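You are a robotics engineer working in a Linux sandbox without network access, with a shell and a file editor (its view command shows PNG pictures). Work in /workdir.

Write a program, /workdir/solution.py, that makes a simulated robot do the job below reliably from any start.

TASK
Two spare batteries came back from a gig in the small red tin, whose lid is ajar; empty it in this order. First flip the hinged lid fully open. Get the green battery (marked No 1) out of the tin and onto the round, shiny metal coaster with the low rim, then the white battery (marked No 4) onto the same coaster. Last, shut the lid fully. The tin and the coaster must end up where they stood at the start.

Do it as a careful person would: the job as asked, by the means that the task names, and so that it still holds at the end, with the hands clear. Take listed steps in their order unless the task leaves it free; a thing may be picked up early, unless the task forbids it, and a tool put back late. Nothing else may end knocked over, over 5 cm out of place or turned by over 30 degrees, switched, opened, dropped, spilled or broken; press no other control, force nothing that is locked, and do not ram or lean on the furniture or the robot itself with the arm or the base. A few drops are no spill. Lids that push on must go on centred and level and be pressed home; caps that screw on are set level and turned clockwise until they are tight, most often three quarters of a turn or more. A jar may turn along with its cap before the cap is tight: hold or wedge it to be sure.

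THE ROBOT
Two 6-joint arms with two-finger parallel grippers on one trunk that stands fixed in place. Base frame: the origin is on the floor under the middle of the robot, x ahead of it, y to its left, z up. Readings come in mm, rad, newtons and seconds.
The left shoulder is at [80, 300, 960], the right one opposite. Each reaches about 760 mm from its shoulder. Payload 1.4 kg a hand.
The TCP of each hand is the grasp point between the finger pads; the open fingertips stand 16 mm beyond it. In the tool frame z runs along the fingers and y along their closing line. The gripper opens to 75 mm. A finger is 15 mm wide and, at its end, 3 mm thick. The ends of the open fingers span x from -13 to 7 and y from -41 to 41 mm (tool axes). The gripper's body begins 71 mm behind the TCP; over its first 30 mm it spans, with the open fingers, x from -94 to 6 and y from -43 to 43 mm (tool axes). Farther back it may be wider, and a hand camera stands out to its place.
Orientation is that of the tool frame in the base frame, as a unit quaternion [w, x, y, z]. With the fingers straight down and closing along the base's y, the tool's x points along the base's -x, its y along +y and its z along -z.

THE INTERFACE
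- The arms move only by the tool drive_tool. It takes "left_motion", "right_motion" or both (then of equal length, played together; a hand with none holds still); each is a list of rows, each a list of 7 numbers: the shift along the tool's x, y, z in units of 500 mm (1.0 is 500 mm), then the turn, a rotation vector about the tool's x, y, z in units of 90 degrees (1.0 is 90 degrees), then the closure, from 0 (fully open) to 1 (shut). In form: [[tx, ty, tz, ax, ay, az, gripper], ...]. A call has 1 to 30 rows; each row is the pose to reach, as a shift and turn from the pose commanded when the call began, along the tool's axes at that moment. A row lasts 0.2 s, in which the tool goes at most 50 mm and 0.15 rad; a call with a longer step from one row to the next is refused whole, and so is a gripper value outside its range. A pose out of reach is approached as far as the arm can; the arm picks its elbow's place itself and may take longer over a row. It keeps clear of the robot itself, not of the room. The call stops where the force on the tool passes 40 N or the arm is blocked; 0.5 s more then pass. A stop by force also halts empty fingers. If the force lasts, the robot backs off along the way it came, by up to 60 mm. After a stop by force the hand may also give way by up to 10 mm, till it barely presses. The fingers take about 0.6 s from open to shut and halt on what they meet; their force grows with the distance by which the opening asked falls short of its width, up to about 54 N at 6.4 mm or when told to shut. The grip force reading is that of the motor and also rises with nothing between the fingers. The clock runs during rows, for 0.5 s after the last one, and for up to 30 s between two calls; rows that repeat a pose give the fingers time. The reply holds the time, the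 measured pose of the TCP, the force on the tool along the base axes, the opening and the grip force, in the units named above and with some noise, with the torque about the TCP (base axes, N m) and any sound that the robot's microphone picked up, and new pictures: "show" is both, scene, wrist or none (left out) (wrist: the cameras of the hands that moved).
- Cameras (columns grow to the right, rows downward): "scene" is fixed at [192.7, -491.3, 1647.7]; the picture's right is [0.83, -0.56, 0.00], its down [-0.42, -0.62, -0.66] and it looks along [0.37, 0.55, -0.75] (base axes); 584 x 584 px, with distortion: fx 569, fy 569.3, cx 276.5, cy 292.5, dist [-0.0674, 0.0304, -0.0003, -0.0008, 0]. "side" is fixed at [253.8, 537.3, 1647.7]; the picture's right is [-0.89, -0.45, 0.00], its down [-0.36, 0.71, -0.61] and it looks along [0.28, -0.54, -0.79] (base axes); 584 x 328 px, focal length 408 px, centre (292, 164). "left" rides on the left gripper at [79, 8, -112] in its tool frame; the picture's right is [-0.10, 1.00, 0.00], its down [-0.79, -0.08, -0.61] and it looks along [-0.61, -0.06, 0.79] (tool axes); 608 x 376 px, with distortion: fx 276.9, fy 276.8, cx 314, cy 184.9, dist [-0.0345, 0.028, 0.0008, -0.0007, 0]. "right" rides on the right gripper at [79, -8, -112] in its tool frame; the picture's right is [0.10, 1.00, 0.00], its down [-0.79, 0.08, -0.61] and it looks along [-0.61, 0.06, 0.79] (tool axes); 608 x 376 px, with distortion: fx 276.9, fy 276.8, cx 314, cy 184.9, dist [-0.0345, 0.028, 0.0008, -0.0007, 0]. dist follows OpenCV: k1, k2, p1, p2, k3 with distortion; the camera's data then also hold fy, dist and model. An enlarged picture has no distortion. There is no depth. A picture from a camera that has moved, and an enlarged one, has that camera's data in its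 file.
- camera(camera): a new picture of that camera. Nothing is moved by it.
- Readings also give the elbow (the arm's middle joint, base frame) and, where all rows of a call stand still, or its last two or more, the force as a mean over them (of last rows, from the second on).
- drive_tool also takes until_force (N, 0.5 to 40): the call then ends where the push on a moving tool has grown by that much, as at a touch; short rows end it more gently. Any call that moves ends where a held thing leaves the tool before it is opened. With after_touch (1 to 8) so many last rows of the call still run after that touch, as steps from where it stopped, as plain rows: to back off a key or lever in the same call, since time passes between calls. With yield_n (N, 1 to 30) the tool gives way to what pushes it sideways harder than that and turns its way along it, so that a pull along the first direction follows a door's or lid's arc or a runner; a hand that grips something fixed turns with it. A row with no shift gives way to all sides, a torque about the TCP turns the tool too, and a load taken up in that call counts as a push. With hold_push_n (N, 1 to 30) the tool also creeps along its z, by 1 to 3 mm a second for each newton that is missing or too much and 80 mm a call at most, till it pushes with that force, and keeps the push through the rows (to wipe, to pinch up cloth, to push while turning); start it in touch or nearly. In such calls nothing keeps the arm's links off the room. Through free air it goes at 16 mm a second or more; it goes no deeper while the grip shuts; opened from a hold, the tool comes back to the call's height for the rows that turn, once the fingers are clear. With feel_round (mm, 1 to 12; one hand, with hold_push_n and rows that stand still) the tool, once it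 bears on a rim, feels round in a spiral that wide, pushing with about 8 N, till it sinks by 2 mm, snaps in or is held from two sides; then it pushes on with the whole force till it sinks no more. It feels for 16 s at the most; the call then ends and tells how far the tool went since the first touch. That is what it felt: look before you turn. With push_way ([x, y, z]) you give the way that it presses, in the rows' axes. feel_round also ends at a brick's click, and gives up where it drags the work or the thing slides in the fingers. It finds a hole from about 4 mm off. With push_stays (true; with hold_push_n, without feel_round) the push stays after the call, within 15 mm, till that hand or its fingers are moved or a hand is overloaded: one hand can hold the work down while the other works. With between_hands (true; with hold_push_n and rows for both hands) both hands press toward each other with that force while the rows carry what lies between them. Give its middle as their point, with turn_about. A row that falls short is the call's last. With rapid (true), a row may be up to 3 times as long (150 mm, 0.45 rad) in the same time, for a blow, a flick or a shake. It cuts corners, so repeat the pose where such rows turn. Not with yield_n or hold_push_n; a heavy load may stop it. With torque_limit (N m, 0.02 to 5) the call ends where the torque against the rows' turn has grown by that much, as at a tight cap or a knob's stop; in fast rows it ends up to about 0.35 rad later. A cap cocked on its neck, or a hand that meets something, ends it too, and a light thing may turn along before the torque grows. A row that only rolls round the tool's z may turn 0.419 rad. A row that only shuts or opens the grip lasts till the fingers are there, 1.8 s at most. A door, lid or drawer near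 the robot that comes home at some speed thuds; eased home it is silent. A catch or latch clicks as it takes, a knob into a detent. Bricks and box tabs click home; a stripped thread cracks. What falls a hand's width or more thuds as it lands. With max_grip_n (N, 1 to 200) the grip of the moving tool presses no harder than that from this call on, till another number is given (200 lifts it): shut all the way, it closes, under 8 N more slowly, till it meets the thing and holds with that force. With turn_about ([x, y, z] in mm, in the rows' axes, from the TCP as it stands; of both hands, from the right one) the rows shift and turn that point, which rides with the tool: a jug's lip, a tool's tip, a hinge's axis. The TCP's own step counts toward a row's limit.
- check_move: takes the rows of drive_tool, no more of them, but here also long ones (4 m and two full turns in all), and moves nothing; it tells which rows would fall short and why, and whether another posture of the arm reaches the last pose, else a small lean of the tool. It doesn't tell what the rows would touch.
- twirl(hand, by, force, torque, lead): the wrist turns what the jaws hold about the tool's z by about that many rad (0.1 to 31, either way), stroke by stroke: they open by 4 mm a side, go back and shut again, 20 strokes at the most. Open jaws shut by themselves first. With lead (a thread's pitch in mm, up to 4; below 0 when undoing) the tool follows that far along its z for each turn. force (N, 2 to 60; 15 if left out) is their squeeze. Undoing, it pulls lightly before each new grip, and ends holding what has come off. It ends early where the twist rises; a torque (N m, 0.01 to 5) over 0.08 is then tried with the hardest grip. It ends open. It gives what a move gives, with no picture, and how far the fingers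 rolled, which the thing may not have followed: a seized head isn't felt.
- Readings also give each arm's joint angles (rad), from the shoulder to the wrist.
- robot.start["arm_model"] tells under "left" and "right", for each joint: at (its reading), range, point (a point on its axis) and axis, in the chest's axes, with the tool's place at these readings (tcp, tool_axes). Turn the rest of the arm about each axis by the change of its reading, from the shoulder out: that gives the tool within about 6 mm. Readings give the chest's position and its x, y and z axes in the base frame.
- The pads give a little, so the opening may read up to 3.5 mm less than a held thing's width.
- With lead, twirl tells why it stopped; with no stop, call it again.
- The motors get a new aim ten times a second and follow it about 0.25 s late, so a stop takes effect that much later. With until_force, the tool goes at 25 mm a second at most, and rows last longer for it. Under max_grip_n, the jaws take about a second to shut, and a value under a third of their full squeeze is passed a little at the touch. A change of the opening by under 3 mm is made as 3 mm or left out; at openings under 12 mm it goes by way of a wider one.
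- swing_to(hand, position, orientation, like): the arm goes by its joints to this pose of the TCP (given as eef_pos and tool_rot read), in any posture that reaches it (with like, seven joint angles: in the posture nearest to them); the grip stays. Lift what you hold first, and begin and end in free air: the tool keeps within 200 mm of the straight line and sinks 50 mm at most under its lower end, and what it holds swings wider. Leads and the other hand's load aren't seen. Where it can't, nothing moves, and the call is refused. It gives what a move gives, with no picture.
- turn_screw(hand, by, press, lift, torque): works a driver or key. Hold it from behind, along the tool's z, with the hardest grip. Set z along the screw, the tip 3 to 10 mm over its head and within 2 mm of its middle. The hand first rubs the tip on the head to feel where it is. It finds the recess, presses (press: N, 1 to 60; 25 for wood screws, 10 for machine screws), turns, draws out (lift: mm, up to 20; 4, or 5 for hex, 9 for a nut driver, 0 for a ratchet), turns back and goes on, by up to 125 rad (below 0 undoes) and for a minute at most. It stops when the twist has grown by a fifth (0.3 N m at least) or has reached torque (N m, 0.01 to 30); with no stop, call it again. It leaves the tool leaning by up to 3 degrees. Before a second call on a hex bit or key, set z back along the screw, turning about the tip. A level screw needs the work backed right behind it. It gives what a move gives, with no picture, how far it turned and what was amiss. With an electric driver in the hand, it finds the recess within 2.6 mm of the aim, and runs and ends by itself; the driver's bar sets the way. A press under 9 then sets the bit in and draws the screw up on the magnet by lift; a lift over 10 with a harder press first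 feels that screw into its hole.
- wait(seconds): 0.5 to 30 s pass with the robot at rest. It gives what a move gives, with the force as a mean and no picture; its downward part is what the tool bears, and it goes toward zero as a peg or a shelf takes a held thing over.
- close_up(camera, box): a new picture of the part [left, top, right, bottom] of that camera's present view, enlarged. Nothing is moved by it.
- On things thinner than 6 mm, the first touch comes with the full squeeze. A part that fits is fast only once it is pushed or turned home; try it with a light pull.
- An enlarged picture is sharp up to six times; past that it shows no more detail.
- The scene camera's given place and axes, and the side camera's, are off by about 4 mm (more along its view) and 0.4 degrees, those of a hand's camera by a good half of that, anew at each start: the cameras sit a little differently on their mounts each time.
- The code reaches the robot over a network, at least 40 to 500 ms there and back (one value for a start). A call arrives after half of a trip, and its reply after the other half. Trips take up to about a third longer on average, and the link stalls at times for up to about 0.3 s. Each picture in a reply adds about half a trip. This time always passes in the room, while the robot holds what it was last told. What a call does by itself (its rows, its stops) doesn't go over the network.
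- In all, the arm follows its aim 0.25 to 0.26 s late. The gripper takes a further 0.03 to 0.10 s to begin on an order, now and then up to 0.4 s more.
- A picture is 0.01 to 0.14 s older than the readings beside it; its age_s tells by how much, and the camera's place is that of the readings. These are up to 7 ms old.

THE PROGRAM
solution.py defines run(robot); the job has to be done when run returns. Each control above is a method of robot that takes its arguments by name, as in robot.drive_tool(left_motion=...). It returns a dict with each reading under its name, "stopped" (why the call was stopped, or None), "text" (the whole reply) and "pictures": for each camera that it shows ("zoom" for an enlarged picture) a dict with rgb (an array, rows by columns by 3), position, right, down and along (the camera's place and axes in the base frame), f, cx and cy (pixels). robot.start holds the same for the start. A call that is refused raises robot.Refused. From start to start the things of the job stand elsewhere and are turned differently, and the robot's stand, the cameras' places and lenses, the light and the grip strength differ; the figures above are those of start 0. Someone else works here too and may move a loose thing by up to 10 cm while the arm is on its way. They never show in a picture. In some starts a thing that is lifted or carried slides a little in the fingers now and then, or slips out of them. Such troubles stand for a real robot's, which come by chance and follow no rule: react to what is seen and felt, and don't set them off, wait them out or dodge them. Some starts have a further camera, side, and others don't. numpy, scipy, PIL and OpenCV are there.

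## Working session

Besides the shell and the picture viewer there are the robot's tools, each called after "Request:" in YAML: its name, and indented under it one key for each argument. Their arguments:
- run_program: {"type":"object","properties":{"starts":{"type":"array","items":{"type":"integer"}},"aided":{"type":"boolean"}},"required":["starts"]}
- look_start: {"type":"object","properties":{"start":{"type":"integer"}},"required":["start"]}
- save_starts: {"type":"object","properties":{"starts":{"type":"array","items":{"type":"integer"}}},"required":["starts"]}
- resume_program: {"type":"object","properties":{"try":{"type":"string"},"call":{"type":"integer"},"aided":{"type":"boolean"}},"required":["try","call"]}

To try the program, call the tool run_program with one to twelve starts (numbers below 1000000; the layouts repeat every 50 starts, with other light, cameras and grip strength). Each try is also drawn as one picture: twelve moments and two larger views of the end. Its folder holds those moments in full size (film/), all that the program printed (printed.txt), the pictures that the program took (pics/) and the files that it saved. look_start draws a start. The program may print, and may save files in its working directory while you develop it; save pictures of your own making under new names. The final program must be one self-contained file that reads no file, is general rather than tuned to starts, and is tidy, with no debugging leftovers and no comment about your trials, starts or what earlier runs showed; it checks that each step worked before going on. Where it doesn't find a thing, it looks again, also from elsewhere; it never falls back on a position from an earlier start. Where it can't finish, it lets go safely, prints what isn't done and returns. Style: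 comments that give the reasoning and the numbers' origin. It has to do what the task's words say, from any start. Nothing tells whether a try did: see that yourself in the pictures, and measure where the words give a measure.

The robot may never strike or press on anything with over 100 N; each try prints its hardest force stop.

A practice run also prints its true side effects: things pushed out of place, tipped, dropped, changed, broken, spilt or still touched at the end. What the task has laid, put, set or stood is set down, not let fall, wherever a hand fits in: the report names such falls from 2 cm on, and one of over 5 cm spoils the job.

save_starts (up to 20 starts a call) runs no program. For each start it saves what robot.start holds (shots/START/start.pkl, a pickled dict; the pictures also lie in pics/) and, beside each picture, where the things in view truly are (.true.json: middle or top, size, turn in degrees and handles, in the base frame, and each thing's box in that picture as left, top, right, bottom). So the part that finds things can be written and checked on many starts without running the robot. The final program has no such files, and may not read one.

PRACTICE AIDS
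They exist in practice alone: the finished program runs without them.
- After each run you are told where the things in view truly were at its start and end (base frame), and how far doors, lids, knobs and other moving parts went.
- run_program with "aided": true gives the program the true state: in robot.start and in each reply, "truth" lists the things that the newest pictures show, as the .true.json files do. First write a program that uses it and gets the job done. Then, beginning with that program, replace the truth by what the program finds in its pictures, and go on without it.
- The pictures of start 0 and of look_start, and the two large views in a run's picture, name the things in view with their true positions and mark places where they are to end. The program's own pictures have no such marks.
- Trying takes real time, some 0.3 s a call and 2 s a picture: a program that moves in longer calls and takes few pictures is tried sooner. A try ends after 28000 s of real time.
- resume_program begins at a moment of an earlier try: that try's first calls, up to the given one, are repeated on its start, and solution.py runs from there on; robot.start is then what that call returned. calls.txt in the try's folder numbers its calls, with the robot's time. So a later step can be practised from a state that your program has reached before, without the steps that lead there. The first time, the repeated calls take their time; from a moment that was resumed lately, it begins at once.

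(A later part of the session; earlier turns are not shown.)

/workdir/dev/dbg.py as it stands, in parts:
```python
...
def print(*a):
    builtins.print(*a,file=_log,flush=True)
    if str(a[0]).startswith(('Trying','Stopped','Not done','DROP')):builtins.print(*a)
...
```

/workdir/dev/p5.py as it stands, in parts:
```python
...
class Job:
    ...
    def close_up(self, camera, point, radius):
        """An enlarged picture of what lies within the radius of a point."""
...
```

```bash
cd /workdir/dev; cat p2.py; cat dbg.py; cat res.sh
```

```text
# ------------------------------------------------------------------------------- vision

class View:
    """A picture without distortion, and its camera's pose as a function of the state."""

    def __init__(self, camera, picture, place):
        self.camera, self.place = camera, place
        self.f, self.centre = picture["f"], np.array([picture["cx"], picture["cy"]])
        rgb = np.ascontiguousarray(picture["rgb"])
        if "dist" in picture:
            ideal = np.array([[self.f, 0, self.centre[0]], [0, self.f, self.centre[1]], [0, 0, 1]])
            real = ideal.copy()
            real[1, 1] = picture["fy"]
            rgb = cv2.undistort(rgb, real, np.array(picture["dist"], float), None, ideal)
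        self.rgb = cv2.GaussianBlur(rgb.astype(np.float32), (0, 0), 0.8)
        self.free = np.zeros(rgb.shape[:2], np.uint8)      # 1 where the picture can be used
        self.free[3:-3, 3:-3] = 1

    def pixels(self, local):
        return self.centre + self.f * local[..., :2] / np.maximum(local[..., 2:], 1.0)

    def project(self, x, points):
        return self.pixels(carry(inv(self.place(x)), points))

    def rays(self, x, uv):
        """The camera's place and the directions through the pixels, in the base frame."""
        C = self.place(x)
        return C[:3, 3], np.concatenate([(uv - self.centre) / self.f, np.ones_like(uv[..., :1])], -1) @ C[:3, :3].T

    def scale(self, x, point):
        """Pixels to the mm at a point."""
        return self.f / max(carry(inv(self.place(x)), point[None])[0, 2], 50.0)

    def usable(self, uv):
        return sample(self.free, uv) > 0

    def without(self, bodies):
        """The view less what some convex bodies (corners in the camera's frame) cover, and 2 mm around them."""
        view = copy.copy(self)
        view.free = self.free.copy()
        for body in bodies:
            outline = cv2.convexHull(np.clip(self.pixels(body), -1e4, 1e4).astype(np.int32))
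            cv2.fillConvexPoly(view.free, outline, 0)
            cv2.polylines(view.free, [outline], True, 0, 1 + int(4 * self.f / max(body[:, 2].max(), 100)))
        return view


def sample(image, uv):
    """The image at any array of pixel places; zero outside it."""
    flat = uv.reshape(-1, 2).astype(np.float32)
    rows = np.pad(flat, ((0, -len(flat) % 256 + 256), (0, 0))).reshape(-1, 256, 2)
    values = cv2.remap(image, rows, None, cv2.INTER_LINEAR).reshape(-1, *image.shape[2:])
    return values[:len(flat)].reshape(uv.shape[:-1] + image.shape[2:])


def redness(rgb):
    """0 to 1 whatever the brightness. R - 2G + B is near zero for grey and for orange wood."""
    return np.tanh(np.maximum(rgb @ np.float32([1, -2, 1]), 0) / (rgb.sum(-1) + 15) / 0.2)


def gradients(rgb):
    """Relative change of each colour along the columns and the rows."""
    log = np.log(rgb + 20)
    return cv2.Sobel(log, -1, 1, 0) / 8, cv2.Sobel(log, -1, 0, 1) / 8


def calibrate_mount(hand, views):
    """The camera's true place on the hand, from where the open fingers show in its pictures.

    The mount is off by some 2 mm, which is most of the play in the grasp. The fingers stay
    put while the background changes, so their edges add up over the pictures.
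    """
    # The straight parts of a finger's outline (ends in the tool frame, number of points).
    edges = [((6.5, 40.4, 14), (6.5, 44.7, -10), 14), ((6.5, 46.7, -16), (6.5, 59.6, -46), 14),
             ((-8.5, 37.8, 14), (-50, 39.8, -35), 16), ((5.8, 38.3, 16), (5.8, 40.7, 16), 3)]
    mount = camera_mount(hand)
    lines = [carry(inv(mount), np.linspace(a, b, n) * [1, side, 1]) for a, b, n in edges for side in (-1, 1)]
    slopes = [gradients(view.rgb) for view in views]
    best = np.zeros(3)
    for step in (0.6, 0.15):
        across = np.arange(-10, 11) * step
        shifts = best + np.stack(grid(across, across, np.arange(-4, 5) * 3 * step), 1)
        score = 0
        for (view, (du, dv)), points in itertools.product(zip(views, slopes), lines):
            tu, tv = unit(view.pixels(points[-1]) - view.pixels(points[0])).astype(np.float32)
            score += sample(np.sqrt(norm(du * tv - dv * tu)), view.pixels(points - shifts[:, None])).sum(1)
        best = shifts[score.argmax()]
    return mount @ pose(np.eye(3), best)


def top_view(view, x, height, step=2.0):
    """The picture laid flat on a level plane over the part of the desk that is in reach."""
    xs, ys = np.arange(300, 960, step), np.arange(-450, 450, step)
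    places = np.stack(grid(xs, ys, [x[DESK] + height]), 1).reshape(len(xs), len(ys), 3)
    uv = view.project(x, places)
    return sample(view.rgb, uv), view.usable(uv), places


def peaks(score, places, count, apart):
    """The best places of a score map as (score, x and y), at least `apart` mm from each other."""
    score, found = score.copy(), []
    for _ in range(count):
        best = np.unravel_index(score.argmax(), score.shape)
        found.append((float(score[best]), places[best][:2]))
        score[norm(places - places[best]) < apart] = -np.inf
    return found


def tin_candidates(view, x):
    """Red patches of the tin's size with a surround that is not red (unlike the floor)."""
    rgb, seen, places = top_view(view, x, 20.0)
    red = redness(rgb) * seen
    # The surround is the band from 70 to 100 mm out.
    surround = (cv2.blur(red, (100, 100)) - 0.49 * cv2.blur(red, (70, 70))) / 0.51
    score = cv2.GaussianBlur(red, (0, 0), 12) - 1.5 * surround
    return [peak for peak in peaks(score, places, 3, 80) if peak[0] > 0.12]


def coaster_candidates(view, x):
    """Places with an edge all around them at the coaster's radius."""
    rgb, seen, places = top_view(view, x, COASTER_TOP)
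    du, dv = gradients(rgb)
    seen = cv2.erode(seen.astype(np.uint8), np.ones((3, 3)))
    score = np.zeros(seen.shape, np.float32)
    for out_x, out_y, _ in circle(1.0, 0, 32).astype(np.float32):
        across, along = norm(dv * out_x + du * out_y), norm(du * out_x - dv * out_y)
        edge = cv2.dilate(np.tanh(np.maximum(across - 2 * along, 0) / 0.1) * seen, np.ones((2, 2)))
        reach = (COASTER_RADIUS - 1) / 2.0
        score += cv2.warpAffine(edge, np.float32([[1, 0, -reach * out_y], [0, 1, -reach * out_x]]), edge.shape[::-1])
    return [peak for peak in peaks(score / 32, places, 3, 40) if peak[0] > 0.3]


def hits_box(frame, box, origin, directions):
    """Whether each ray passes through a box that stands in the given frame."""
    back = inv(frame)
    start, ways = back[:3, :3] @ origin + back[:3, 3], directions @ back[:3, :3].T + 1e-12
    near, far = (box[0] - start) / ways, (box[1] - start) / ways
    return np.minimum(near, far).max(-1) < np.maximum(near, far).min(-1)


def tin_parts(x):
    tin = tin_frame(x)
    return [(tin, TIN_BOX)] + [(tin @ lid_frame(x[LID]), box) for box in LID_BOXES]


def shows_tin(view, x, uv):
    return np.any([hits_box(*part, *view.rays(x, uv)) for part in tin_parts(x)], axis=0)


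def find_edges(view, uv, normals, reach, strength):
    """For each point the strongest edge within reach px along its normal, and how strong."""
    steps = np.arange(-reach - 1, reach + 1.1, 0.5)
    across = uv[:, None] + steps[:, None] * normals[:, None]
    tangents = normals[:, None, ::-1] * [1, -1]
    score = strength(sum(sample(view.rgb, across + k * tangents) for k in (-2, 0, 2)) / 3)
    steps, rows = steps[1:-1], np.arange(len(uv))
    best = np.clip((score * np.exp(-0.5 * (steps / (0.8 * reach))**2)).argmax(1), 1, len(steps) - 2)
    before, peak, after = (score[rows, best + k] for k in (-1, 0, 1))
    between = np.clip(0.5 * (before - after) / np.minimum(before - 2 * peak + after, -1e-6), -1, 1)
    return uv + (steps[best] + 0.5 * between)[:, None] * normals, peak


def fit_outline(view, prior, x, active, outline, stages):
    """Pull a model's outline onto the picture's edges, searching less widely at each stage.

    outline(x) gives a function for the visible points' pixels and their outward normals.
    Returns the new estimate and its quality: the share of the points that lie on a clear edge.
    """
    for reach, strength in stages:
        pixels, normals = outline(x)
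        if len(normals) < 25:
            return prior, 0.0
        found, peak = find_edges(view, pixels(x), normals, reach, strength)

        def misfit(state):
            return ((pixels(state) - found) * normals).sum(1)

        # Points of one edge share their error, so each counts as 2 px though it is sharper.
        fitted = prior.updated(misfit, x, active, 2.0, np.minimum(peak, 1), reach)
        x = fitted.x
    return fitted, float(np.mean((np.abs(misfit(x)) < 1.3) & (peak > 0.3)))


def colour_step(profile):
    return norm(profile[:, :-2] - profile[:, 2:]) / 8


def end_of_red(profile):
    """For a wide search: the tin's light and dark faces are equally red, so only its outline counts."""
    red = redness(profile)
    return np.maximum(7.5 * (red[:, :-2] - red[:, 2:]) + 0.05 * colour_step(profile), 0)


def drop_in_red(profile):
    """For the last pixels: linear in the colours, so blur doesn't shift it. Glare has its colour step."""
    return np.maximum((profile[:, :-2] - profile[:, 2:]) @ [1, -2, 1], 0) / 8 + 0.15 * colour_step(profile)


TIN_EDGES = [box_edges(box, 3.0) for box in (TIN_BOX, *LID_BOXES)]
TIN_MIDDLE = np.array([[0.0, 0, 25]])


def tin_outline(view, x):
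    """The points on the tin's edges that have tin on one side and background on the other."""
    def pixels(state, slide=0.0):
        return view.project(state, np.vstack([carry(frame, points + slide * ways) for (frame, _), (points, ways)
                                              in zip(tin_parts(state), TIN_EDGES)]))

    uv = pixels(x)
    normals = unit(pixels(x, 0.5) - uv)[:, ::-1] * [1, -1]
    mm = view.scale(x, tin_frame(x)[:3, 3])
    ahead, behind = (shows_tin(view, x, uv + k * mm * normals) for k in (0.05, -0.05))
    normals[ahead] *= -1
    keep = (ahead != behind) & ~shows_tin(view, x, uv + 1.3 * mm * normals) & view.usable(uv)
    return (lambda state: pixels(state)[keep]), normals[keep]


def fit_tin(view, prior, yaws, lids):
    """Fit the tin, trying these yaws and lid angles first. Returns the estimate and its quality."""
    mm = view.scale(prior.x, tin_frame(prior.x)[:3, 3])
    shrink = max(1, round(1.2 * mm))
    # Glare can turn much of the lid white, so what is far brighter than the mat counts a little too.
    glare = 0.55 * np.clip(2 * view.rgb[..., 0] / (np.median(view.rgb[..., 0]) + 5) - 3, 0, 1)
    red = ((np.maximum(redness(view.rgb), glare) - 0.4) * view.free)[::shrink, ::shrink].astype(np.float32)
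    slack = round(45 * mm / shrink)          # 45 mm covers the arm's worst error at this range
    starts = []
    for yaw, lid in zip(*grid(yaws, lids)):
        guess = prior.with_values([YAW, LID], [yaw, lid])
        shape = np.zeros(red.shape, np.float32)
        for frame, box in tin_parts(guess.x):
            uv = np.clip(view.project(guess.x, carry(frame, corners(*box))) / shrink, -1e4, 1e4)
            cv2.fillConvexPoly(shape, cv2.convexHull(np.round(uv).astype(np.int32)), 1.0)
        _, score, _, at = cv2.minMaxLoc(cv2.matchTemplate(np.pad(red, slack), shape, cv2.TM_CCORR))
        starts.append((score, guess, (np.array(at) - slack) * shrink))

    def middle(state):
        return view.project(state, carry(tin_frame(state), TIN_MIDDLE))[0]

    active = [*ERRORS[view.camera], *TIN, YAW, LID, DESK]
    stages = [(max(3.0, k * mm), strength) for strength, reaches in
              ((end_of_red, (6, 6, 4, 3)), (drop_in_red, (3.5, 3.5, 2, 0, 0))) for k in reaches]
    best = prior, 0.0
    for _, guess, shift in sorted(starts, key=lambda s: -s[0])[:5]:
        goal = middle(guess.x) + shift
        start = guess.updated(lambda state: middle(state) - goal, guess.x, active, mm)
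        fit = fit_outline(view, guess, start.x, active, lambda x: tin_outline(view, x), stages)
        best = max(best, fit, key=lambda f: f[1])
        if best[1] > 0.93:
            break
    return best


def coaster_outline(view, x):
    """The visible points of the rim's upper outer edge."""
    def pixels(state, radius=COASTER_RADIUS):
        return view.project(state, coaster_centre(state) + circle(radius, COASTER_TOP, 90))

    uv = pixels(x)
    normals = unit(np.roll(uv, -1, 0) - np.roll(uv, 1, 0))[:, ::-1] * [1, -1]
    normals *= np.sign((normals * (uv - uv.mean(0))).sum(1))[:, None]
    keep = view.usable(uv) & ~shows_tin(view, x, uv)
    return (lambda state: pixels(state)[keep]), normals[keep]


def fit_coaster(view, prior):
    """Fit the coaster's rim near where it is expected. Returns the estimate and its quality."""
    x, active = prior.x, [*ERRORS[view.camera], *COASTER, DESK]
    mm = view.scale(x, coaster_centre(x))
    rim = circle(COASTER_RADIUS, COASTER_TOP, 60)

    def pixels(state):
        return view.project(state, coaster_centre(state) + rim).ravel()

    # Slide the rim over the picture in the three ways that it is least sure of, by up to 4 sigma or 45 mm.
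    expected, J = linearised(pixels, x, active)
    variances, ways = np.linalg.eigh(J @ prior.P @ J.T / len(rim))
    reaches = np.minimum(4 * np.sqrt(variances[-3:]) / mm + [0, 5, 5], [3, 45, 45]) // 1.5
    slides = np.stack(grid(*(1.5 * mm * np.arange(-n, n + 1) for n in reaches)), 1) @ ways[:, -3:].T
    uv = (expected + slides * np.sqrt(len(rim))).reshape(len(slides), -1, 2)
    normals = unit(np.roll(uv, -1, 1) - np.roll(uv, 1, 1))[..., ::-1] * [1, -1]
    du, dv = (sample(g, uv) for g in gradients(cv2.GaussianBlur(view.rgb, (0, 0), 0.3 * mm)))
    across = norm(du * normals[..., :1] + dv * normals[..., 1:]) * mm
    best = prior, 0.0
    stages = [(max(3.0, k * mm), colour_step) for k in (3, 2.5, 2, 1.5, 1, 1)]
    # The rim's inner edge and its foot are ellipses too, so the runners-up get a try.
    for k in np.argsort(-(np.tanh(across / 0.3) * view.usable(uv)).sum(1))[:4]:
        start = prior.updated(lambda state: pixels(state) - uv[k].ravel(), x, active, 3 * mm)
        fit = fit_outline(view, prior, start.x, active, lambda state: coaster_outline(view, state), stages)
        best = max(best, fit, key=lambda f: f[1])
        if best[1] > 0.93:
            break
    return best


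def greenness(rgb):
    """0 to 1. The sleeve's G - R is a quarter of its brightness, that of grey things a few percent."""
    return np.clip((rgb[..., 1] - rgb[..., 0]) / (rgb.sum(-1) + 15) / 0.08 - 0.6, 0, 1)


def greyness(rgb):
    """0 to 1: no colour beyond a camera's cast. White is told from grey by its dark cap."""
    return np.clip(2.2 - np.ptp(rgb, axis=-1) / (rgb.max(-1) + 10) / 0.18, 0, 1)


PAINT = {"green": greenness, "white": greyness}
LEAST_SCORE = {"green": 0.42, "white": 0.6}         # the bright coaster itself can score 0.5 as white
SLEEVE_END = 16.2           # from the battery's middle; beyond it is the dark cap of the plus pole


def hidden_by_tin(view, x):
    """The pixels that show the tin's outside or its lid rather than what lies in it."""
    height, width = view.free.shape
    uv = np.stack(grid(np.arange(0.5, width, 2), np.arange(0.5, height, 2)), 1)
    rays = view.rays(x, uv)
    body, *lid = (hits_box(*part, *rays) for part in tin_parts(x))
    mouth = np.array([[-43.5, -28.5, TIN_BOX[1, 2] - 0.1], [43.5, 28.5, TIN_BOX[1, 2]]])
    hidden = np.any(lid, 0) | body & ~hits_box(tin_frame(x), mouth, *rays)
    return cv2.resize(hidden.reshape(-1, (height + 1) // 2).T.astype(np.uint8), (width, height))


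def battery_scores(view, x, layers, guesses, reach):
    """How well a battery at each guess (x, y, yaw) explains the picture, from 0 to 1.

    It needs its colour on the sleeve, an edge down both sides and at both ends, and a step to
    dark where the cap begins. Edges are taken between points `reach` mm to either side of them.
    """
    centres = np.column_stack([guesses[:, :2], floor_under(x, guesses) + CELL_RADIUS])
    axes, sight = turn(2, guesses[:, 2])[:, :, 0], unit(view.place(x)[:3, 3] - centres)
    across = unit(np.cross(axes, sight))
    frames = pose(np.stack([axes, across, np.cross(across, axes)], 2), centres)     # z faces the camera

    def look(along, sideways, depth=None):
        """The layers at points on the battery's near side, or else at a given z."""
        along, sideways = grid(along, sideways)
        z = np.sqrt(np.maximum(CELL_RADIUS**2 - sideways**2, 0)) if depth is None else depth[:, None]
        points = carry(frames, np.stack([along, sideways, 0 * along], 1)) + z[..., None] * frames[:, None, :3, 2]
        values = sample(layers, view.project(x, points))
        return values[..., :3], values[..., 3], values[..., 4], values[..., 5]

    def mean(values, seen, unseen=0.5):
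        # What can't be seen counts with a fifth of the weight.
        return (values * seen + 0.2 * unseen * (1 - seen)).sum(1) / (0.2 + 0.8 * seen).sum(1)

    def edge(inner, outer, unseen=0.5):
        step = norm(inner[0] - outer[0])
        return mean(0.8 * np.tanh(step / 0.35) + 0.2 * np.tanh(step / 1.5), inner[3] * outer[3], unseen)

    sleeve, band = np.linspace(3 - CELL_HALF, SLEEVE_END - 3, 7), [-3.5, 0, 3.5]
    shade, paint, _, seen = look(sleeve, [-4.5, 0, 4.5])
    colour = mean(paint, seen) * np.minimum(seen.mean(1) / 0.5, 1)
    # Between its letters the sleeve is equally bright all along, unlike a strip across the coaster's rim.
    level = (shade.min(-1) * (seen > 0.9)).reshape(-1, len(sleeve), 3).max(-1)
    patchy = np.tanh(((level.max(1, keepdims=True) - level) * (level > 0)).mean(1) / 0.3)
    sides = [edge(*(look(sleeve, [side * (CELL_RADIUS + k * reach)]) for k in (-1, 1))) for side in (-1, 1)]
    (bright, _, _, a), (dark, _, _, b) = (look([SLEEVE_END + k * reach], band) for k in (-1, 1))
    _, _, tint, c = look([SLEEVE_END + 3], band)
    cap = mean(np.tanh(np.maximum((bright - dark)[..., 1], 0) / 0.6) * (1 - 0.8 * tint * c), a * b)
    # Where an end faces the camera, the outline is the far side of that face.
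    rim = CELL_RADIUS * np.sign((axes * sight).sum(1))
    ends = [edge(*(look([end * (CELL_HALF + k * reach)], [-1, 1], -end * rim) for k in (-1, 1))) for end in (-1, 1)]
    # A shaded face looks much like the cap. A guess that mixes them up leaves the true cap beyond its bare end.
    beyond = [look([-CELL_HALF - 3, -CELL_HALF - 5], [sideways], rim) for sideways in (-10, 0, 10)]
    left_over = np.minimum(edge(*beyond[:2], 0), edge(*beyond[1:], 0))
    left_over[on_coaster(x, centres)] /= 2      # there it may be the rim
    inside = in_tin(x, carry(frames, corners([-CELL_HALF, -6, 0], [CELL_HALF, 6, 0])))
    through_wall = inside.any(1) & ~inside.all(1)
    shape = 0.24 * np.minimum(*sides) + 0.14 * sum(sides) + 0.3 * cap + 0.1 * sum(ends) - 0.2 * left_over
    return colour * (shape - 0.3 * patchy) - 0.15 * through_wall


def find_battery(view, x, colour, around, radius, last=None):
    """The best battery of a colour lying within the radius of a point, and its score.

    `last` is how it lay when last known. Finding it there again takes less proof than elsewhere.
    """
    mm = view.scale(x, around)
    seen = view.free * (1 - hidden_by_tin(view, x))
    tint = redness(view.rgb)**6 + greenness(view.rgb)       # the cap is grey, but mirrors some of the tin's red
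    layers = np.dstack([np.log(view.rgb + 20), PAINT[colour](view.rgb), tint, seen]).astype(np.float32)

    def scores(guesses, reach):
        parts = np.array_split(guesses, len(guesses) // 4000 + 1)
        score = np.concatenate([battery_scores(view, x, layers, part, reach) for part in parts])
        # On the dark mat the cap hardly shows; then it is taken to point the way it did before.
        return score + 0.03 * (turn(2, guesses[:, 2])[:, :, 0] @ last.axis - 1) if last else score

    def bonus(guesses):
        return 0.14 * (norm(guesses[..., :2] - last.centre[:2]) < 8) if last else 0.0

    # Only places with the right colour and some contrast nearby are worth trying at every yaw.
    places = around[:2] + np.stack(grid(*[np.arange(-radius, radius + 1, 2.5)] * 2), 1)
    uv = view.project(x, np.column_stack([places, floor_under(x, places) + CELL_RADIUS]))
    green = cv2.GaussianBlur(layers[..., 1], (0, 0), mm)
    contrast = cv2.morphologyEx(green, cv2.MORPH_GRADIENT, np.ones([int(20 * mm)] * 2, np.uint8))
    painted = cv2.GaussianBlur(layers[..., 3] * seen, (0, 0), 2 * mm)
    places = places[(sample(painted, uv) > 0.5) & (sample(contrast, uv) > 0.2)]
    if not len(places):
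        return None, 0.0
    k, yaw = grid(np.arange(len(places)), deg(np.arange(0, 360, 12)))
    guesses = np.column_stack([places[k], yaw])
    found = []
    for guess in guesses[np.argsort(-scores(guesses, 2.5) - bonus(guesses) / 2)[:16]]:
        for step, reach in ((1.0, 1.8), (0.4, 1.0)):
            near = guess + np.stack(grid(*[np.arange(-3, 4) * step] * 2, np.arange(-3, 4) * step * deg(2.5)), 1)
            score = scores(near, reach)
            guess = near[score.argmax()]
        found.append((guess, score.max()))
    # Only half of the bonus counts against rival guesses, so that a mistake is not kept up for ever.
    guess, score = max(found, key=lambda entry: entry[1] + bonus(entry[0]) / 2)
    centre = np.r_[guess[:2], floor_under(x, guess) + CELL_RADIUS]
    return Battery(centre, turn(2, guess[2])[:, 0]), float(score + bonus(guess))

# ---------------- development only
import pickle,time,traceback,builtins
_log=open('log.txt','w')
def print(*a):
    builtins.print(*a,file=_log,flush=True)
    if str(a[0]).startswith(('Trying','Stopped','Not done','DROP')):builtins.print(*a)
np.set_printoptions(suppress=True,linewidth=200,precision=1)
_n=[0];_G={}
def _draw(view,x,name,extra=(),outl=True):
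    im=np.clip(view.rgb,0,255).astype(np.uint8)[...,::-1].copy();im[view.free==0]//=2
    for o in(tin_outline,coaster_outline)*outl:
        px,_=o(view,x)
        for u,v in px(x):cv2.circle(im,(int(u*8),int(v*8)),6,(0,255,0),-1,cv2.LINE_AA,3)
    for u,v in extra:cv2.circle(im,(int(u*8),int(v*8)),12,(255,0,255),-1,cv2.LINE_AA,3)
    _n[0]+=1;cv2.imwrite(f'd{_n[0]:02d}_{name}.jpg',im)
def _save(job,view,tag,**kw):
    raw=dict(view.raw);raw['rgb']=cv2.imencode('.png',np.ascontiguousarray(raw['rgb']))[1]
    d=dict(camera=view.camera,raw=raw,free=cv2.imencode('.png',view.free)[1],x=job.estimate.x,P=job.estimate.P,lids=job.lid_guesses,tag=tag,
           batteries={k:(b.centre,b.axis) for k,b in job.batteries.items()},truth=_G.get('truth'),**kw)
    if view.camera in SIDE:a=job.arms[view.camera];d.update(q=a.q,mount=a.mount,width=a.width,held=a.held and (a.held.centre,a.held.axis))
    pickle.dump(d,open(f'v{_n[0]:02d}.pkl','wb'))
_vi=View.__init__
def _vinit(self,camera,picture,place):_vi(self,camera,picture,place);self.raw=picture
View.__init__=_vinit
_fit=Job.fit
def _f(self,thing,view,prior,any_yaw=False):
    _G['job']=self
    t=time.time();r=_fit(self,thing,view,prior,any_yaw);x=r[0].x
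    _draw(view,x,thing+'_'+view.camera);_save(self,view,thing,prior=(prior.x,prior.P),any_yaw=any_yaw,fitted=(x,r[0].P))
    print(f'  [{_n[0]}] fit {thing} {view.camera} q {r[1]:.2f} s {r[2]:.1f} tin {x[TIN]} yaw {np.degrees(x[YAW])%360-360:.1f} lid {np.degrees(x[LID]):.1f} co {x[COASTER]} desk {x[DESK]:.1f} {time.time()-t:.1f}s')
    return r
Job.fit=_f
_fb=find_battery
def find_battery(view,x,colour,around,radius,last=None):
    t=time.time();b,s=_fb(view,x,colour,around,radius,last)
    if b:
        _draw(view,x,'b_'+colour,view.project(x,b.centre+np.array([-25,17.5,25])[:,None]*b.axis),False);_save(_G['job'],view,'battery',colour=colour,around=around,radius=radius,found=(b.centre,b.axis,s))
        tr=[np.array(k['centre']) for k in (_G.get('truth') or []) if 'battery' in k['name'] and 'centre' in k]
        tr=min(tr,key=lambda c:norm(c-b.centre)) if tr else None
        print(f'  [{_n[0]}] {colour} {s:.2f} {place_of(x,b.centre)} {b.centre} yaw {np.degrees(np.arctan2(b.axis[1],b.axis[0])):.0f} true {tr} {time.time()-t:.1f}s')
    return b,s
_fo=Arm.follow
def _follow(self,via,step):
    try:_fo(self,via,step)
    finally:print(f'    {self.hand} to {forward(self.hand,via[-1])[:3,3]} miss {self.miss(via[-1])} w {self.width} t {self.t} F {self.F}')
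Arm.follow=_follow
_so=Arm.set_opening
def _seto(self,width,**o):
    _so(self,width,**o);print(f'    open {width} -> {self.width} t {self.t}')
    if _G.get('film') and self.raised and true_pose(_G['job'].x,self.hand,self.q)[2,3]<975:
        j=_G['job'];p=true_pose(j.x,self.hand,self.q)[:3,3]
        for c in [self.hand]+j.fixed_cameras[:1]:
            v=j.close_up(c,p,60);_draw(v,j.x,'grip_'+c,(),False);_save(j,v,'grip')
            print(f'  [{_n[0]}] TRUE',[k['centre'] for k in (_G.get('truth') or []) if 'battery' in k['name'] or 'coaster' in k['name']])
Arm.set_opening=_seto
_rd=Arm.read
def _read(self,reply):
    _rd(self,reply);self.t=reply['t'];self.F=reply[self.hand+'_force']
    odd=[l for l in reply['text'].split('\n') if l.strip() and not l.startswith(('t:','left_','right_','chest')) and 'joints allow' not in l]
    if odd and reply is not self.robot.start:print('TEXT',' | '.join(odd)[:300])
Arm.read=_read
def _gname(g):
    k=GRIPS.index(g)%30;return '%s %d/%d'%(g.hand,(15,25,35,43,50)[k//6],(-15,-8,0,9,15,21)[k%6])
_pc=plan_carry
def plan_carry(x,b,o):
    t=time.time();r=_pc(x,b,o);print(f'PLAN {_gname(r[0])} -> {_gname(r[1])} {time.time()-t:.1f}s' if r[0] else 'NO PLAN');return r
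_pk=Job.pick
def _pick(self,colour,g,tk):
    c,T,w=plan_pick(self.x,g,self.batteries[colour],self.others(colour));print(f'PICK {colour} cost {c:.1f} w {w} at {T[:3,3]}');return _pk(self,colour,g,tk)
Job.pick=_pick
_ly=Job.lay
def _lay(self,aside=False):
    colour,g,tk=self.load;o=self.others(colour)
    c,T=plan_release(self.x,g,*(coaster_spots(self.x,g,o) if g is tk and not aside else relay_spots(self.x,tk,o)),o)
    if T is not None:
        B=T@inv(g.pose);print(f'LAY {colour} cost {c:.1f} at {B[:3,3]} yaw {np.degrees(np.arctan2(B[1,0],B[0,0])):.0f} twist {np.degrees(np.arcsin(B[2,1])):.0f} slope {np.degrees(np.arcsin(-B[2,0])):.0f}')
    return _ly(self,aside)
Job.lay=_lay
class _Proxy:
    def __init__(s,r):s._r=r;s.start=r.start;s.Refused=r.Refused
    def __getattr__(s,k):
        f=getattr(s._r,k)
        def g(**kw):
            r=f(**kw)
            if r.get('truth'):_G['truth']=r['truth']['things'] if isinstance(r['truth'],dict) else r['truth']
            return r
        return g
_run=run
def run(robot):
    _run(_Proxy(robot))
_ps=plan_shove
def plan_shove(x,hand,thing,b):
    c,p=_ps(x,hand,thing,b)
    tr=[k['centre'] for k in (_G.get('truth') or []) if 'battery' in k['name'] or 'coaster' in k['name']]
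    print(f'SHOVE {thing} {hand} cost {c:.1f} back {way_back(x,thing)[:2]} yaw {np.degrees(x[YAW]):.0f} push {(p[2]-p[1])[:2,3]}',tr if np.isfinite(c) else '');return c,p
#!/bin/bash
# summary of runs
for d in /workdir/runs/$1*; do echo "== $(basename $d)"; cut -c1-150 $d/log.txt | grep "^LAY\|^SHOVE\|^DROP\|^PICK\|Trying\|Stopped\|Not done\|TEXT\|NO PLAN\|Trace\|Error" | sed 's/  */ /g' | grep -v "heard: thud"; done
```

```bash
cd /workdir/runs/052_start532; ls film; cat printed.txt | tail -30; grep -n "" calls.txt | awk -F'[ :]' '{print}' | cut -c1-150 | sed -n '100,150p'
```

```text
00_0s.png
01_28s.png
02_57s.png
03_103s.png
04_137s.png
05_197s.png
06_248s.png
07_356s.png
08_445s.png
09_597s.png
10_705s.png
11_811s.png
Trying again: the left hand came down on something
Trying again: the right hand came down on something
Trying again: the right hand came down on something
Trying again: the right hand came down on something
Trying again: the right hand came down on something
Trying again: the left hand came down on something
Trying again: the tin was not seen where it was expected
100:100 216.3 s drive_tool
101:101 216.6 s close_up
102:102 221.5 s drive_tool
103:103 226.9 s drive_tool
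104:104 227.1 s close_up
105:105 229.3 s drive_tool
106:106 229.6 s close_up
107:107 231.8 s drive_tool
108:108 234.1 s drive_tool
109:109 236.1 s drive_tool
110:110 239.5 s drive_tool
111:111 241.2 s drive_tool
112:112 244.7 s drive_tool
113:113 248.2 s drive_tool
114:114 249.6 s drive_tool
115:115 251.2 s drive_tool
116:116 252.7 s drive_tool
117:117 256.5 s drive_tool
118:118 259.6 s drive_tool
119:119 264.4 s drive_tool
120:120 264.6 s close_up
121:121 270.0 s drive_tool
122:122 271.5 s drive_tool
123:123 272.6 s drive_tool
124:124 275.5 s drive_tool
125:125 276.4 s drive_tool
126:126 277.6 s drive_tool
127:127 279.2 s wait
128:128 281.9 s drive_tool
129:129 287.1 s drive_tool
130:130 287.3 s close_up
131:131 290.2 s drive_tool
132:132 290.4 s close_up
133:133 290.8 s close_up
134:134 291.2 s close_up
135:135 297.5 s drive_tool
136:136 303.3 s drive_tool
137:137 303.5 s close_up
138:138 306.8 s drive_tool
139:139 307.0 s close_up
140:140 307.4 s close_up
141:141 307.7 s close_up
142:142 312.0 s drive_tool
143:143 318.2 s drive_tool
144:144 320.3 s drive_tool
145:145 322.6 s drive_tool
146:146 326.2 s drive_tool
147:147 329.9 s drive_tool
148:148 335.7 s drive_tool
149:149 337.0 s drive_tool
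150:150 337.2 s close_up
```

```bash
cd /workdir/runs/052_start532; grep -n "t 22[0-9]\|t 23[0-9]\|t 24[0-9]\|t 25[0-9]\|t 26[0-9]\|t 27[0-9]\|t 28\|\[4[0-9]\]\|\[50\]\|PICK\|LAY\|PLAN" log.txt | cut -c1-170 | head -70
```

```text
32:PLAN left 43/-8 -> right 50/9 4.6s
43:PICK green cost 9.0 w 20.0 at [562.7  63.9 950.3]
52:LAY green cost 2.1 at [529.2 -49.8 939.5] yaw -15 twist 0 slope -0
63:PLAN right 43/9 -> right 43/9 2.3s
71:PICK green cost 1.1 w 32.0 at [512.5 -43.9 948.4]
77:LAY green cost 3.3 at [670.6 -93.9 949.5] yaw 18 twist 0 slope -6
97:PLAN left 43/-8 -> right 50/9 3.1s
103:  [40] fit tin left q 0.91 s 1.5 tin [573.1  51.8] yaw -39.8 lid 113.6 co [ 685.1 -102.1] desk 932.2 0.1s
104:  [41] white 1.04 tin [585.5  41.7 941.2] yaw 0 true None 0.3s
105:PICK white cost 2.9 w 20.0 at [586.6  41.7 950.4]
106:    open 20.0 -> 17.8 t 221.5
107:    left to [581.3  36.3 989.1] miss [-0.5 -1.4  0.7] w 20.3 t 226.9 F [6.0, -4.3, 3.0]
108:  [42] fit tin left q 0.99 s 1.1 tin [573.   51.8] yaw -39.8 lid 113.7 co [ 685.1 -102.1] desk 932.3 0.1s
109:    left to [580.4  35.  990. ] miss [-0.5 -0.3  1.4] w 17.8 t 229.3 F [3.7, -1.8, 1.7]
110:  [43] fit tin left q 1.00 s 0.6 tin [573.   51.8] yaw -39.8 lid 113.7 co [ 685.1 -102.1] desk 932.3 0.1s
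111:    left to [580.3  34.1 990.4] miss [0.8 1.3 5. ] w 17.8 t 231.8 F [10.3, -6.6, 2.4]
112:    left to [580.3  34.1 990.4] miss [-1.2 -1.  -2.3] w 17.8 t 234.1 F [10.2, -7.5, 3.2]
113:    left to [580.3  34.1 990.4] miss [ 0.7 -0.4  2.8] w 17.8 t 236.1 F [1.9, 0.3, 0.1]
114:    left to [581.   33.7 956.5] miss [-1.6  0.4 -3. ] w 17.8 t 239.5 F [1.1, -1.2, 2.3]
115:    open 0.0 -> 12.9 t 241.2
116:    left to [580.3  34.1 990.4] miss [ 3.1 -0.8  6.7] w 12.9 t 244.7 F [1.2, -0.8, -2.3]
117:LAY white cost 2.1 at [529.1 -50.1 939.3] yaw -15 twist 0 slope -0
118:    left to [522.7 -57.8 988.9] miss [ 1.1 -0.4  2.4] w 12.9 t 248.2 F [2.4, -2.3, -0.5]
119:    left to [522.7 -57.8 988.9] miss [ 0.8 -0.9  1.7] w 12.9 t 249.6 F [-0.8, 0.0, -2.1]
120:    left to [522.7 -57.8 988.9] miss [ 0.6 -0.5  0.3] w 12.9 t 251.2 F [-0.8, 1.9, -1.9]
121:    open 0.0 -> 13.3 t 252.7
122:    left to [523.2 -58.3 955. ] miss [ -2.1   1.4 -20.3] w 13.3 t 256.5 F [-4.8, 5.4, 2.6]
124:    left to [ 524.4  -58.9 1000.2] miss [ 0.9 -0.2 10.4] w 13.3 t 259.6 F [2.6, -2.5, -1.4]
125:    left to [ 571.   -61.6 1046.8] miss [1.9 0.3 7.7] w 13.3 t 264.4 F [6.6, -3.7, 2.0]
126:  [44] fit coaster left q 1.00 s 1.9 tin [572.8  51.5] yaw -40.0 lid 113.7 co [ 685.  -101.8] desk 932.3 0.1s
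127:  [45] green 0.06 coaster [653.  -94.4 947.3] yaw 40 true None 0.3s
128:LAY white cost 2.1 at [528.9 -50.2 939.3] yaw -15 twist 0 slope -0
129:    left to [524.8 -55.8 990.1] miss [ 0.9 -0.8  2.9] w 13.3 t 270.0 F [-4.2, 5.6, -2.6]
130:    left to [524.8 -55.8 990.1] miss [-0.2 -0.   0.5] w 13.3 t 271.5 F [-4.8, 4.6, -2.1]
131:    open 0.0 -> 13.3 t 272.6
132:    left to [525.4 -56.3 956.2] miss [-1.2  1.3 -6.2] w 14.0 t 275.5 F [-2.6, 1.1, 3.0]
133:    open 17.8 -> 17.8 t 277.6
134:    left to [524.8 -55.8 990.1] miss [ 0.1 -0.6  1. ] w 17.8 t 281.9 F [3.8, -3.3, 1.7]
135:    left to [ 573.3  -59.  1047.9] miss [1.  0.5 2.3] w 74.9 t 287.1 F [6.1, -4.9, 1.9]
136:  [46] fit coaster left q 1.00 s 0.4 tin [572.8  51.5] yaw -40.0 lid 113.7 co [ 685.  -101.8] desk 932.2 0.0s
137:  [47] green 0.75 coaster [670.9 -94.4 947.2] yaw 18 true None 0.3s
139:  [48] fit tin left q 0.19 s 5.4 tin [577.3  44.5] yaw -42.0 lid 113.7 co [ 684.5 -101.4] desk 932.4 0.1s
140:  [49] fit coaster left q 1.00 s 2.2 tin [572.5  51.4] yaw -39.9 lid 113.7 co [ 684.9 -101.9] desk 932.3 0.0s
141:  [50] white 0.85 mat [535.6 -30.  939.3] yaw -18 true None 0.4s
142:PLAN right 50/9 -> right 50/9 1.6s
151:PICK white cost 3.4 w 32.0 at [518.  -23.2 947.6]
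165:PLAN right 50/9 -> right 50/9 1.6s
173:PICK white cost 5.0 w 32.0 at [520.6 -17.2 947.6]
187:PLAN right 50/9 -> right 50/9 2.2s
195:PICK white cost 13.5 w 48.0 at [561.9 -29.6 947.5]
209:PLAN right 50/0 -> right 50/0 2.1s
217:PICK white cost 14.5 w 32.0 at [551.3  -7.5 947.5]
231:PLAN left 43/21 -> left 43/21 2.6s
240:PICK white cost 12.5 w 40.0 at [558.2  19.7 948.3]
264:PLAN left 43/21 -> right 50/9 2.2s
271:PICK white cost 8.4 w 24.0 at [568.5  32.3 950.7]
279:LAY white cost 2.3 at [ 525.4 -118.5  939.6] yaw -30 twist 0 slope -0
293:PLAN right 50/9 -> right 50/9 1.7s
302:PICK white cost 3.4 w 32.0 at [ 511.5 -112.2  947.7]
308:LAY white cost 2.6 at [ 684.6 -121.8  947.4] yaw 18 twist 0 slope 0
```

View /workdir/runs/052_start532/film/06_248s.png

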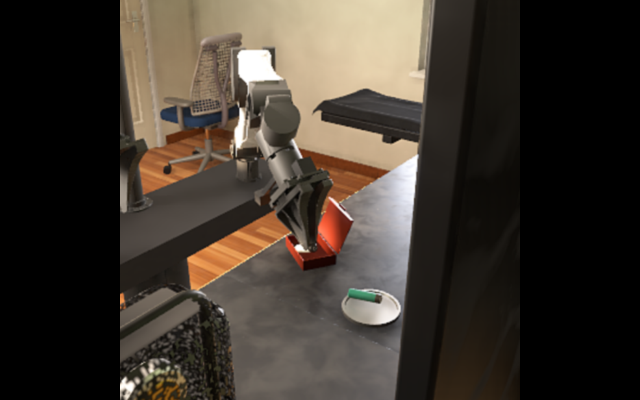

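```bash
cd /workdir; cat > solution.py <<'EOF'
import cv2, numpy as np
def run(robot):
    print(robot.start['text'][:400])
    for c in ('scene','side','left'):
        try:
            r=robot.camera(camera=c)
        except Exception as e:
            print(c,e);continue
        t=r.get('truth'); t=t['things'] if isinstance(t,dict) else t
        print(c,[(k['name'],k.get('centre') or k.get('top'),k.get('turn')) for k in t if 'tin' in k['name'] or 'battery' in k['name']])
        b=[k for k in t if 'tin' in k['name']]
        if b and 'box' in b[0]:
            l,tp,rr,bt=b[0]['box'];cx,cy=(l+rr)/2,(tp+bt)/2;h=max(rr-l,bt-tp)*0.8
            H,W=r['pictures'][c]['rgb'].shape[:2]
            z=robot.close_up(camera=c,box=[int(max(cx-h,0)),int(max(cy-h,0)),int(min(cx+h,W)),int(min(cy+h,H))])
            cv2.imwrite(f'z_{c}.png',z['pictures']['zoom']['rgb'][...,::-1])
        else: print(b)
EOF
sed -n 108,114p runs/052_start532/calls.txt
```

```text
108 234.1 s drive_tool
109 236.1 s drive_tool
110 239.5 s drive_tool
111 241.2 s drive_tool
112 244.7 s drive_tool
113 248.2 s drive_tool
114 249.6 s drive_tool
```

Request:
resume_program:
  try: "052_start532"
  call: 112
  aided: true

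```text
start 532: the program ran to its end; ended at 246 s after 3 calls; force stops 0; side effects: cell is still touched; picture: runs/053_start532/film.png
truly, at the start (base frame, mm): pick tin lid middle [571.0, 51.0, 971.0], turned to 29.6 degrees (shut 0.0, open 115.0); rechargeable battery middle [558.0, 60.0, 942.0], turned -90.0 degrees; metal coaster middle [682.0, -103.0, 937.0], turned 27.0 degrees; rechargeable battery middle [583.0, 40.0, 942.0], turned -90.0 degrees; clear key middle [570.0, 319.0, 946.0], slid to -0.0 (shut 0.0, open 2.0); keypad full stop key middle [570.0, 338.0, 946.0], slid to -0.0 (shut 0.0, open 2.0); keypad zero key middle [570.0, 366.0, 946.0], slid to -0.0 (shut 0.0, open 2.0); right arrow key middle [570.0, 399.0, 946.0], slid to -0.0 (shut 0.0, open 2.0); keypad enter key middle [590.0, 319.0, 947.0], slid to -0.0 (shut 0.0, open 2.0); keypad three key middle [590.0, 338.0, 947.0], slid to -0.0 (shut 0.0, open 2.0); down arrow key middle [570.0, 418.0, 946.0], slid to -0.0 (shut 0.0, open 2.0); keypad two key middle [590.0, 356.0, 947.0], slid to -0.0 (shut 0.0, open 2.0); keypad one key middle [590.0, 375.0, 947.0], slid to -0.0 (shut 0.0, open 2.0); left arrow key middle [570.0, 436.0, 946.0], slid to -0.0 (shut 0.0, open 2.0); keypad equals key middle [611.0, 319.0, 948.0], slid to -0.0 (shut 0.0, open 2.0); keypad six key middle [611.0, 338.0, 948.0], slid to -0.0 (shut 0.0, open 2.0)
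truly, at the end (base frame, mm): pick tin lid middle [600.0, 85.0, 987.0], turned to 113.4 degrees (shut 0.0, open 115.0); rechargeable battery middle [667.0, -95.0, 948.0], turned -73.0 degrees; metal coaster middle [682.0, -103.0, 937.0], turned 27.0 degrees; rechargeable battery middle [577.0, 39.0, 958.0], turned -90.0 degrees; pick tin middle [570.0, 50.0, 943.0], turned -40.0 degrees; desk mat middle [632.0, 63.0, 932.0], turned -90.0 degrees; desk middle [823.0, 34.0, 889.0], slid to 0.1 (shut 0.0, open 170.0); keypad enter key middle [590.0, 319.0, 947.0], slid to -0.0 (shut 0.0, open 2.0); clear key middle [570.0, 319.0, 946.0], slid to -0.0 (shut 0.0, open 2.0); keypad equals key middle [611.0, 319.0, 948.0], slid to -0.0 (shut 0.0, open 2.0); tablet middle [839.0, 59.0, 1091.0], turned -90.0 degrees; keypad plus key middle [632.0, 319.0, 950.0], slid to -0.0 (shut 0.0, open 2.0); keypad minus key middle [653.0, 319.0, 951.0], slid to -0.0 (shut 0.0, open 2.0); keypad three key middle [590.0, 338.0, 947.0], slid to -0.0 (shut 0.0, open 2.0); keypad full stop key middle [570.0, 338.0, 946.0], slid to -0.0 (shut 0.0, open 2.0); keypad six key middle [611.0, 338.0, 948.0], slid to -0.0 (shut 0.0, open 2.0)
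truly, parts that move: pick tin lid turns from 0 (shut) to 115 (open) degrees: 29.6 at the start, 29.6 to 113.4 on the way, 113.4 at the end; clear key slides from 0 (shut) to 2 (open) mm: -0 at the start, -0 to -0 on the way, -0 at the end; keypad full stop key slides from 0 (shut) to 2 (open) mm: -0 at the start, -0 to -0 on the way, -0 at the end; keypad zero key slides from 0 (shut) to 2 (open) mm: -0 at the start, -0 to -0 on the way, -0 at the end; right arrow key slides from 0 (shut) to 2 (open) mm: -0 at the start, -0 to -0 on the way, -0 at the end; keypad enter key slides from 0 (shut) to 2 (open) mm: -0 at the start, -0 to -0 on the way, -0 at the end; keypad three key slides from 0 (shut) to 2 (open) mm: -0 at the start, -0 to -0 on the way, -0 at the end; down arrow key slides from 0 (shut) to 2 (open) mm: -0 at the start, -0 to -0 on the way, -0 at the end
t: 244.7
left_eef_pos: [577.1, 34.9, 983.6]
left_tool_rot: [0.397, 0.025, 0.918, 0.0]
left_force: [0.4, 0.1, -1.8]
left_torque: [-0.02, 0.03, 0.02]
left_width: 12.9
left_finger_force: 30.7
left_joint angles: [0.555, 0.756, 0.0, 0.93, 0.714, 1.946, 0.351]
left_elbow: [231.0, 193.9, 1152.0]
right_eef_pos: [332.0, -299.9, 1061.7]
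right_tool_rot: [0.22, 0.0, 0.976, 0.002]
right_force: [0.4, 0.1, 1.3]

scene [('pick tin lid', [600.0, 85.0, 987.0], None), ('rechargeable battery', [667.0, -95.0, 948.0], None), ('rechargeable battery', [577.0, 39.0, 958.0], None), ('pick tin', [570.0, 50.0, 943.0], None)]
[{'name': 'pick tin lid', 'centre': [600.0, 85.0, 987.0], 'handles': [[607.0, 95.0, 1016.0]], 'moves': 'turns', 'axis': [-0.77, 0.64, 0.0], 'pivot': [591.0, 75.0, 954.0], 'now': 113.4, 'shut_open': [0.0, 115.0]}, {'name': 'pick tin', 'centre': [570.0, 50.0, 943.0], 'size': [90.0, 60.0, 20.0], 'yaw': -40.0, 'tilt': 0, 'foot_top_z': [933.0, 953.0]}]
side [('pick tin lid', [600.0, 85.0, 987.0], None), ('rechargeable battery', [667.0, -95.0, 948.0], None), ('rechargeable battery', [577.0, 39.0, 958.0], None), ('pick tin', [570.0, 50.0, 943.0], None)]
[{'name': 'pick tin lid', 'centre': [600.0, 85.0, 987.0], 'handles': [[607.0, 95.0, 1016.0]], 'moves': 'turns', 'axis': [-0.77, 0.64, 0.0], 'pivot': [591.0, 75.0, 954.0], 'now': 113.4, 'shut_open': [0.0, 115.0]}, {'name': 'pick tin', 'centre': [570.0, 50.0, 943.0], 'size': [90.0, 60.0, 20.0], 'yaw': -40.0, 'tilt': 0, 'foot_top_z': [933.0, 953.0]}]
left [('pick tin lid', [600.0, 85.0, 987.0], None), ('rechargeable battery', [667.0, -95.0, 948.0], None), ('rechargeable battery', [577.0, 39.0, 958.0], None), ('pick tin', [570.0, 50.0, 943.0], None)]
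[{'name': 'pick tin lid', 'centre': [600.0, 85.0, 987.0], 'handles': [[607.0, 95.0, 1016.0]], 'moves': 'turns', 'axis': [-0.77, 0.64, 0.0], 'pivot': [591.0, 75.0, 954.0], 'now': 113.4, 'shut_open': [0.0, 115.0]}, {'name': 'pick tin', 'centre': [570.0, 50.0, 943.0], 'size': [90.0, 60.0, 20.0], 'yaw': -40.0, 'tilt': 0, 'foot_top_z': [933.0, 953.0]}]
```

```bash
cd /workdir; cat > solution.py <<'EOF'
import cv2, numpy as np
def run(robot):
    P=np.array([577,45,965.])
    ims=[]
    for c in ('scene','side','left'):
        p=robot.camera(camera=c)['pictures'][c]
        d=P-np.array(p['position']);z=d@np.array(p['along'])
        u=p['cx']+p['f']*(d@np.array(p['right']))/z;v=p['cy']+p['f']*(d@np.array(p['down']))/z
        h=70*p['f']/z;H,W=p['rgb'].shape[:2]
        z=robot.close_up(camera=c,box=[int(max(u-h,0)),int(max(v-h,0)),int(min(u+h,W)),int(min(v+h,H))])
        im=z['pictures']['zoom']['rgb'][...,::-1]
        ims.append(cv2.resize(im,(450,450)))
    cv2.imwrite('z.png',np.hstack(ims))
EOF
```

```text
(no output)
```

Request:
resume_program:
  try: "052_start532"
  call: 112

```text
start 532: the program ran to its end; ended at 247 s after 6 calls; force stops 0; side effects: cell is still touched; picture: runs/054_start532/film.png
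truly, at the start (base frame, mm): pick tin lid middle [571.0, 51.0, 971.0], turned to 29.6 degrees (shut 0.0, open 115.0); rechargeable battery middle [558.0, 60.0, 942.0], turned -90.0 degrees; metal coaster middle [682.0, -103.0, 937.0], turned 27.0 degrees; rechargeable battery middle [583.0, 40.0, 942.0], turned -90.0 degrees; clear key middle [570.0, 319.0, 946.0], slid to -0.0 (shut 0.0, open 2.0); keypad full stop key middle [570.0, 338.0, 946.0], slid to -0.0 (shut 0.0, open 2.0); keypad zero key middle [570.0, 366.0, 946.0], slid to -0.0 (shut 0.0, open 2.0); right arrow key middle [570.0, 399.0, 946.0], slid to -0.0 (shut 0.0, open 2.0); keypad enter key middle [590.0, 319.0, 947.0], slid to -0.0 (shut 0.0, open 2.0); keypad three key middle [590.0, 338.0, 947.0], slid to -0.0 (shut 0.0, open 2.0); down arrow key middle [570.0, 418.0, 946.0], slid to -0.0 (shut 0.0, open 2.0); keypad two key middle [590.0, 356.0, 947.0], slid to -0.0 (shut 0.0, open 2.0); keypad one key middle [590.0, 375.0, 947.0], slid to -0.0 (shut 0.0, open 2.0); left arrow key middle [570.0, 436.0, 946.0], slid to -0.0 (shut 0.0, open 2.0); keypad equals key middle [611.0, 319.0, 948.0], slid to -0.0 (shut 0.0, open 2.0); keypad six key middle [611.0, 338.0, 948.0], slid to -0.0 (shut 0.0, open 2.0)
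truly, at the end (base frame, mm): pick tin lid middle [600.0, 85.0, 987.0], turned to 113.4 degrees (shut 0.0, open 115.0); rechargeable battery middle [667.0, -95.0, 948.0], turned -73.0 degrees; metal coaster middle [682.0, -103.0, 937.0], turned 27.0 degrees; rechargeable battery middle [577.0, 39.0, 958.0], turned -90.0 degrees; pick tin middle [570.0, 50.0, 943.0], turned -40.0 degrees; desk mat middle [632.0, 63.0, 932.0], turned -90.0 degrees; desk middle [823.0, 34.0, 889.0], slid to 0.1 (shut 0.0, open 170.0); keypad enter key middle [590.0, 319.0, 947.0], slid to -0.0 (shut 0.0, open 2.0); clear key middle [570.0, 319.0, 946.0], slid to -0.0 (shut 0.0, open 2.0); keypad equals key middle [611.0, 319.0, 948.0], slid to -0.0 (shut 0.0, open 2.0); tablet middle [839.0, 59.0, 1091.0], turned -90.0 degrees; keypad plus key middle [632.0, 319.0, 950.0], slid to -0.0 (shut 0.0, open 2.0); keypad minus key middle [653.0, 319.0, 951.0], slid to -0.0 (shut 0.0, open 2.0); keypad three key middle [590.0, 338.0, 947.0], slid to -0.0 (shut 0.0, open 2.0); keypad full stop key middle [570.0, 338.0, 946.0], slid to -0.0 (shut 0.0, open 2.0); keypad six key middle [611.0, 338.0, 948.0], slid to -0.0 (shut 0.0, open 2.0)
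truly, parts that move: pick tin lid turns from 0 (shut) to 115 (open) degrees: 29.6 at the start, 29.6 to 113.4 on the way, 113.4 at the end; clear key slides from 0 (shut) to 2 (open) mm: -0 at the start, -0 to -0 on the way, -0 at the end; keypad full stop key slides from 0 (shut) to 2 (open) mm: -0 at the start, -0 to -0 on the way, -0 at the end; keypad zero key slides from 0 (shut) to 2 (open) mm: -0 at the start, -0 to -0 on the way, -0 at the end; right arrow key slides from 0 (shut) to 2 (open) mm: -0 at the start, -0 to -0 on the way, -0 at the end; keypad enter key slides from 0 (shut) to 2 (open) mm: -0 at the start, -0 to -0 on the way, -0 at the end; keypad three key slides from 0 (shut) to 2 (open) mm: -0 at the start, -0 to -0 on the way, -0 at the end; down arrow key slides from 0 (shut) to 2 (open) mm: -0 at the start, -0 to -0 on the way, -0 at the end
```

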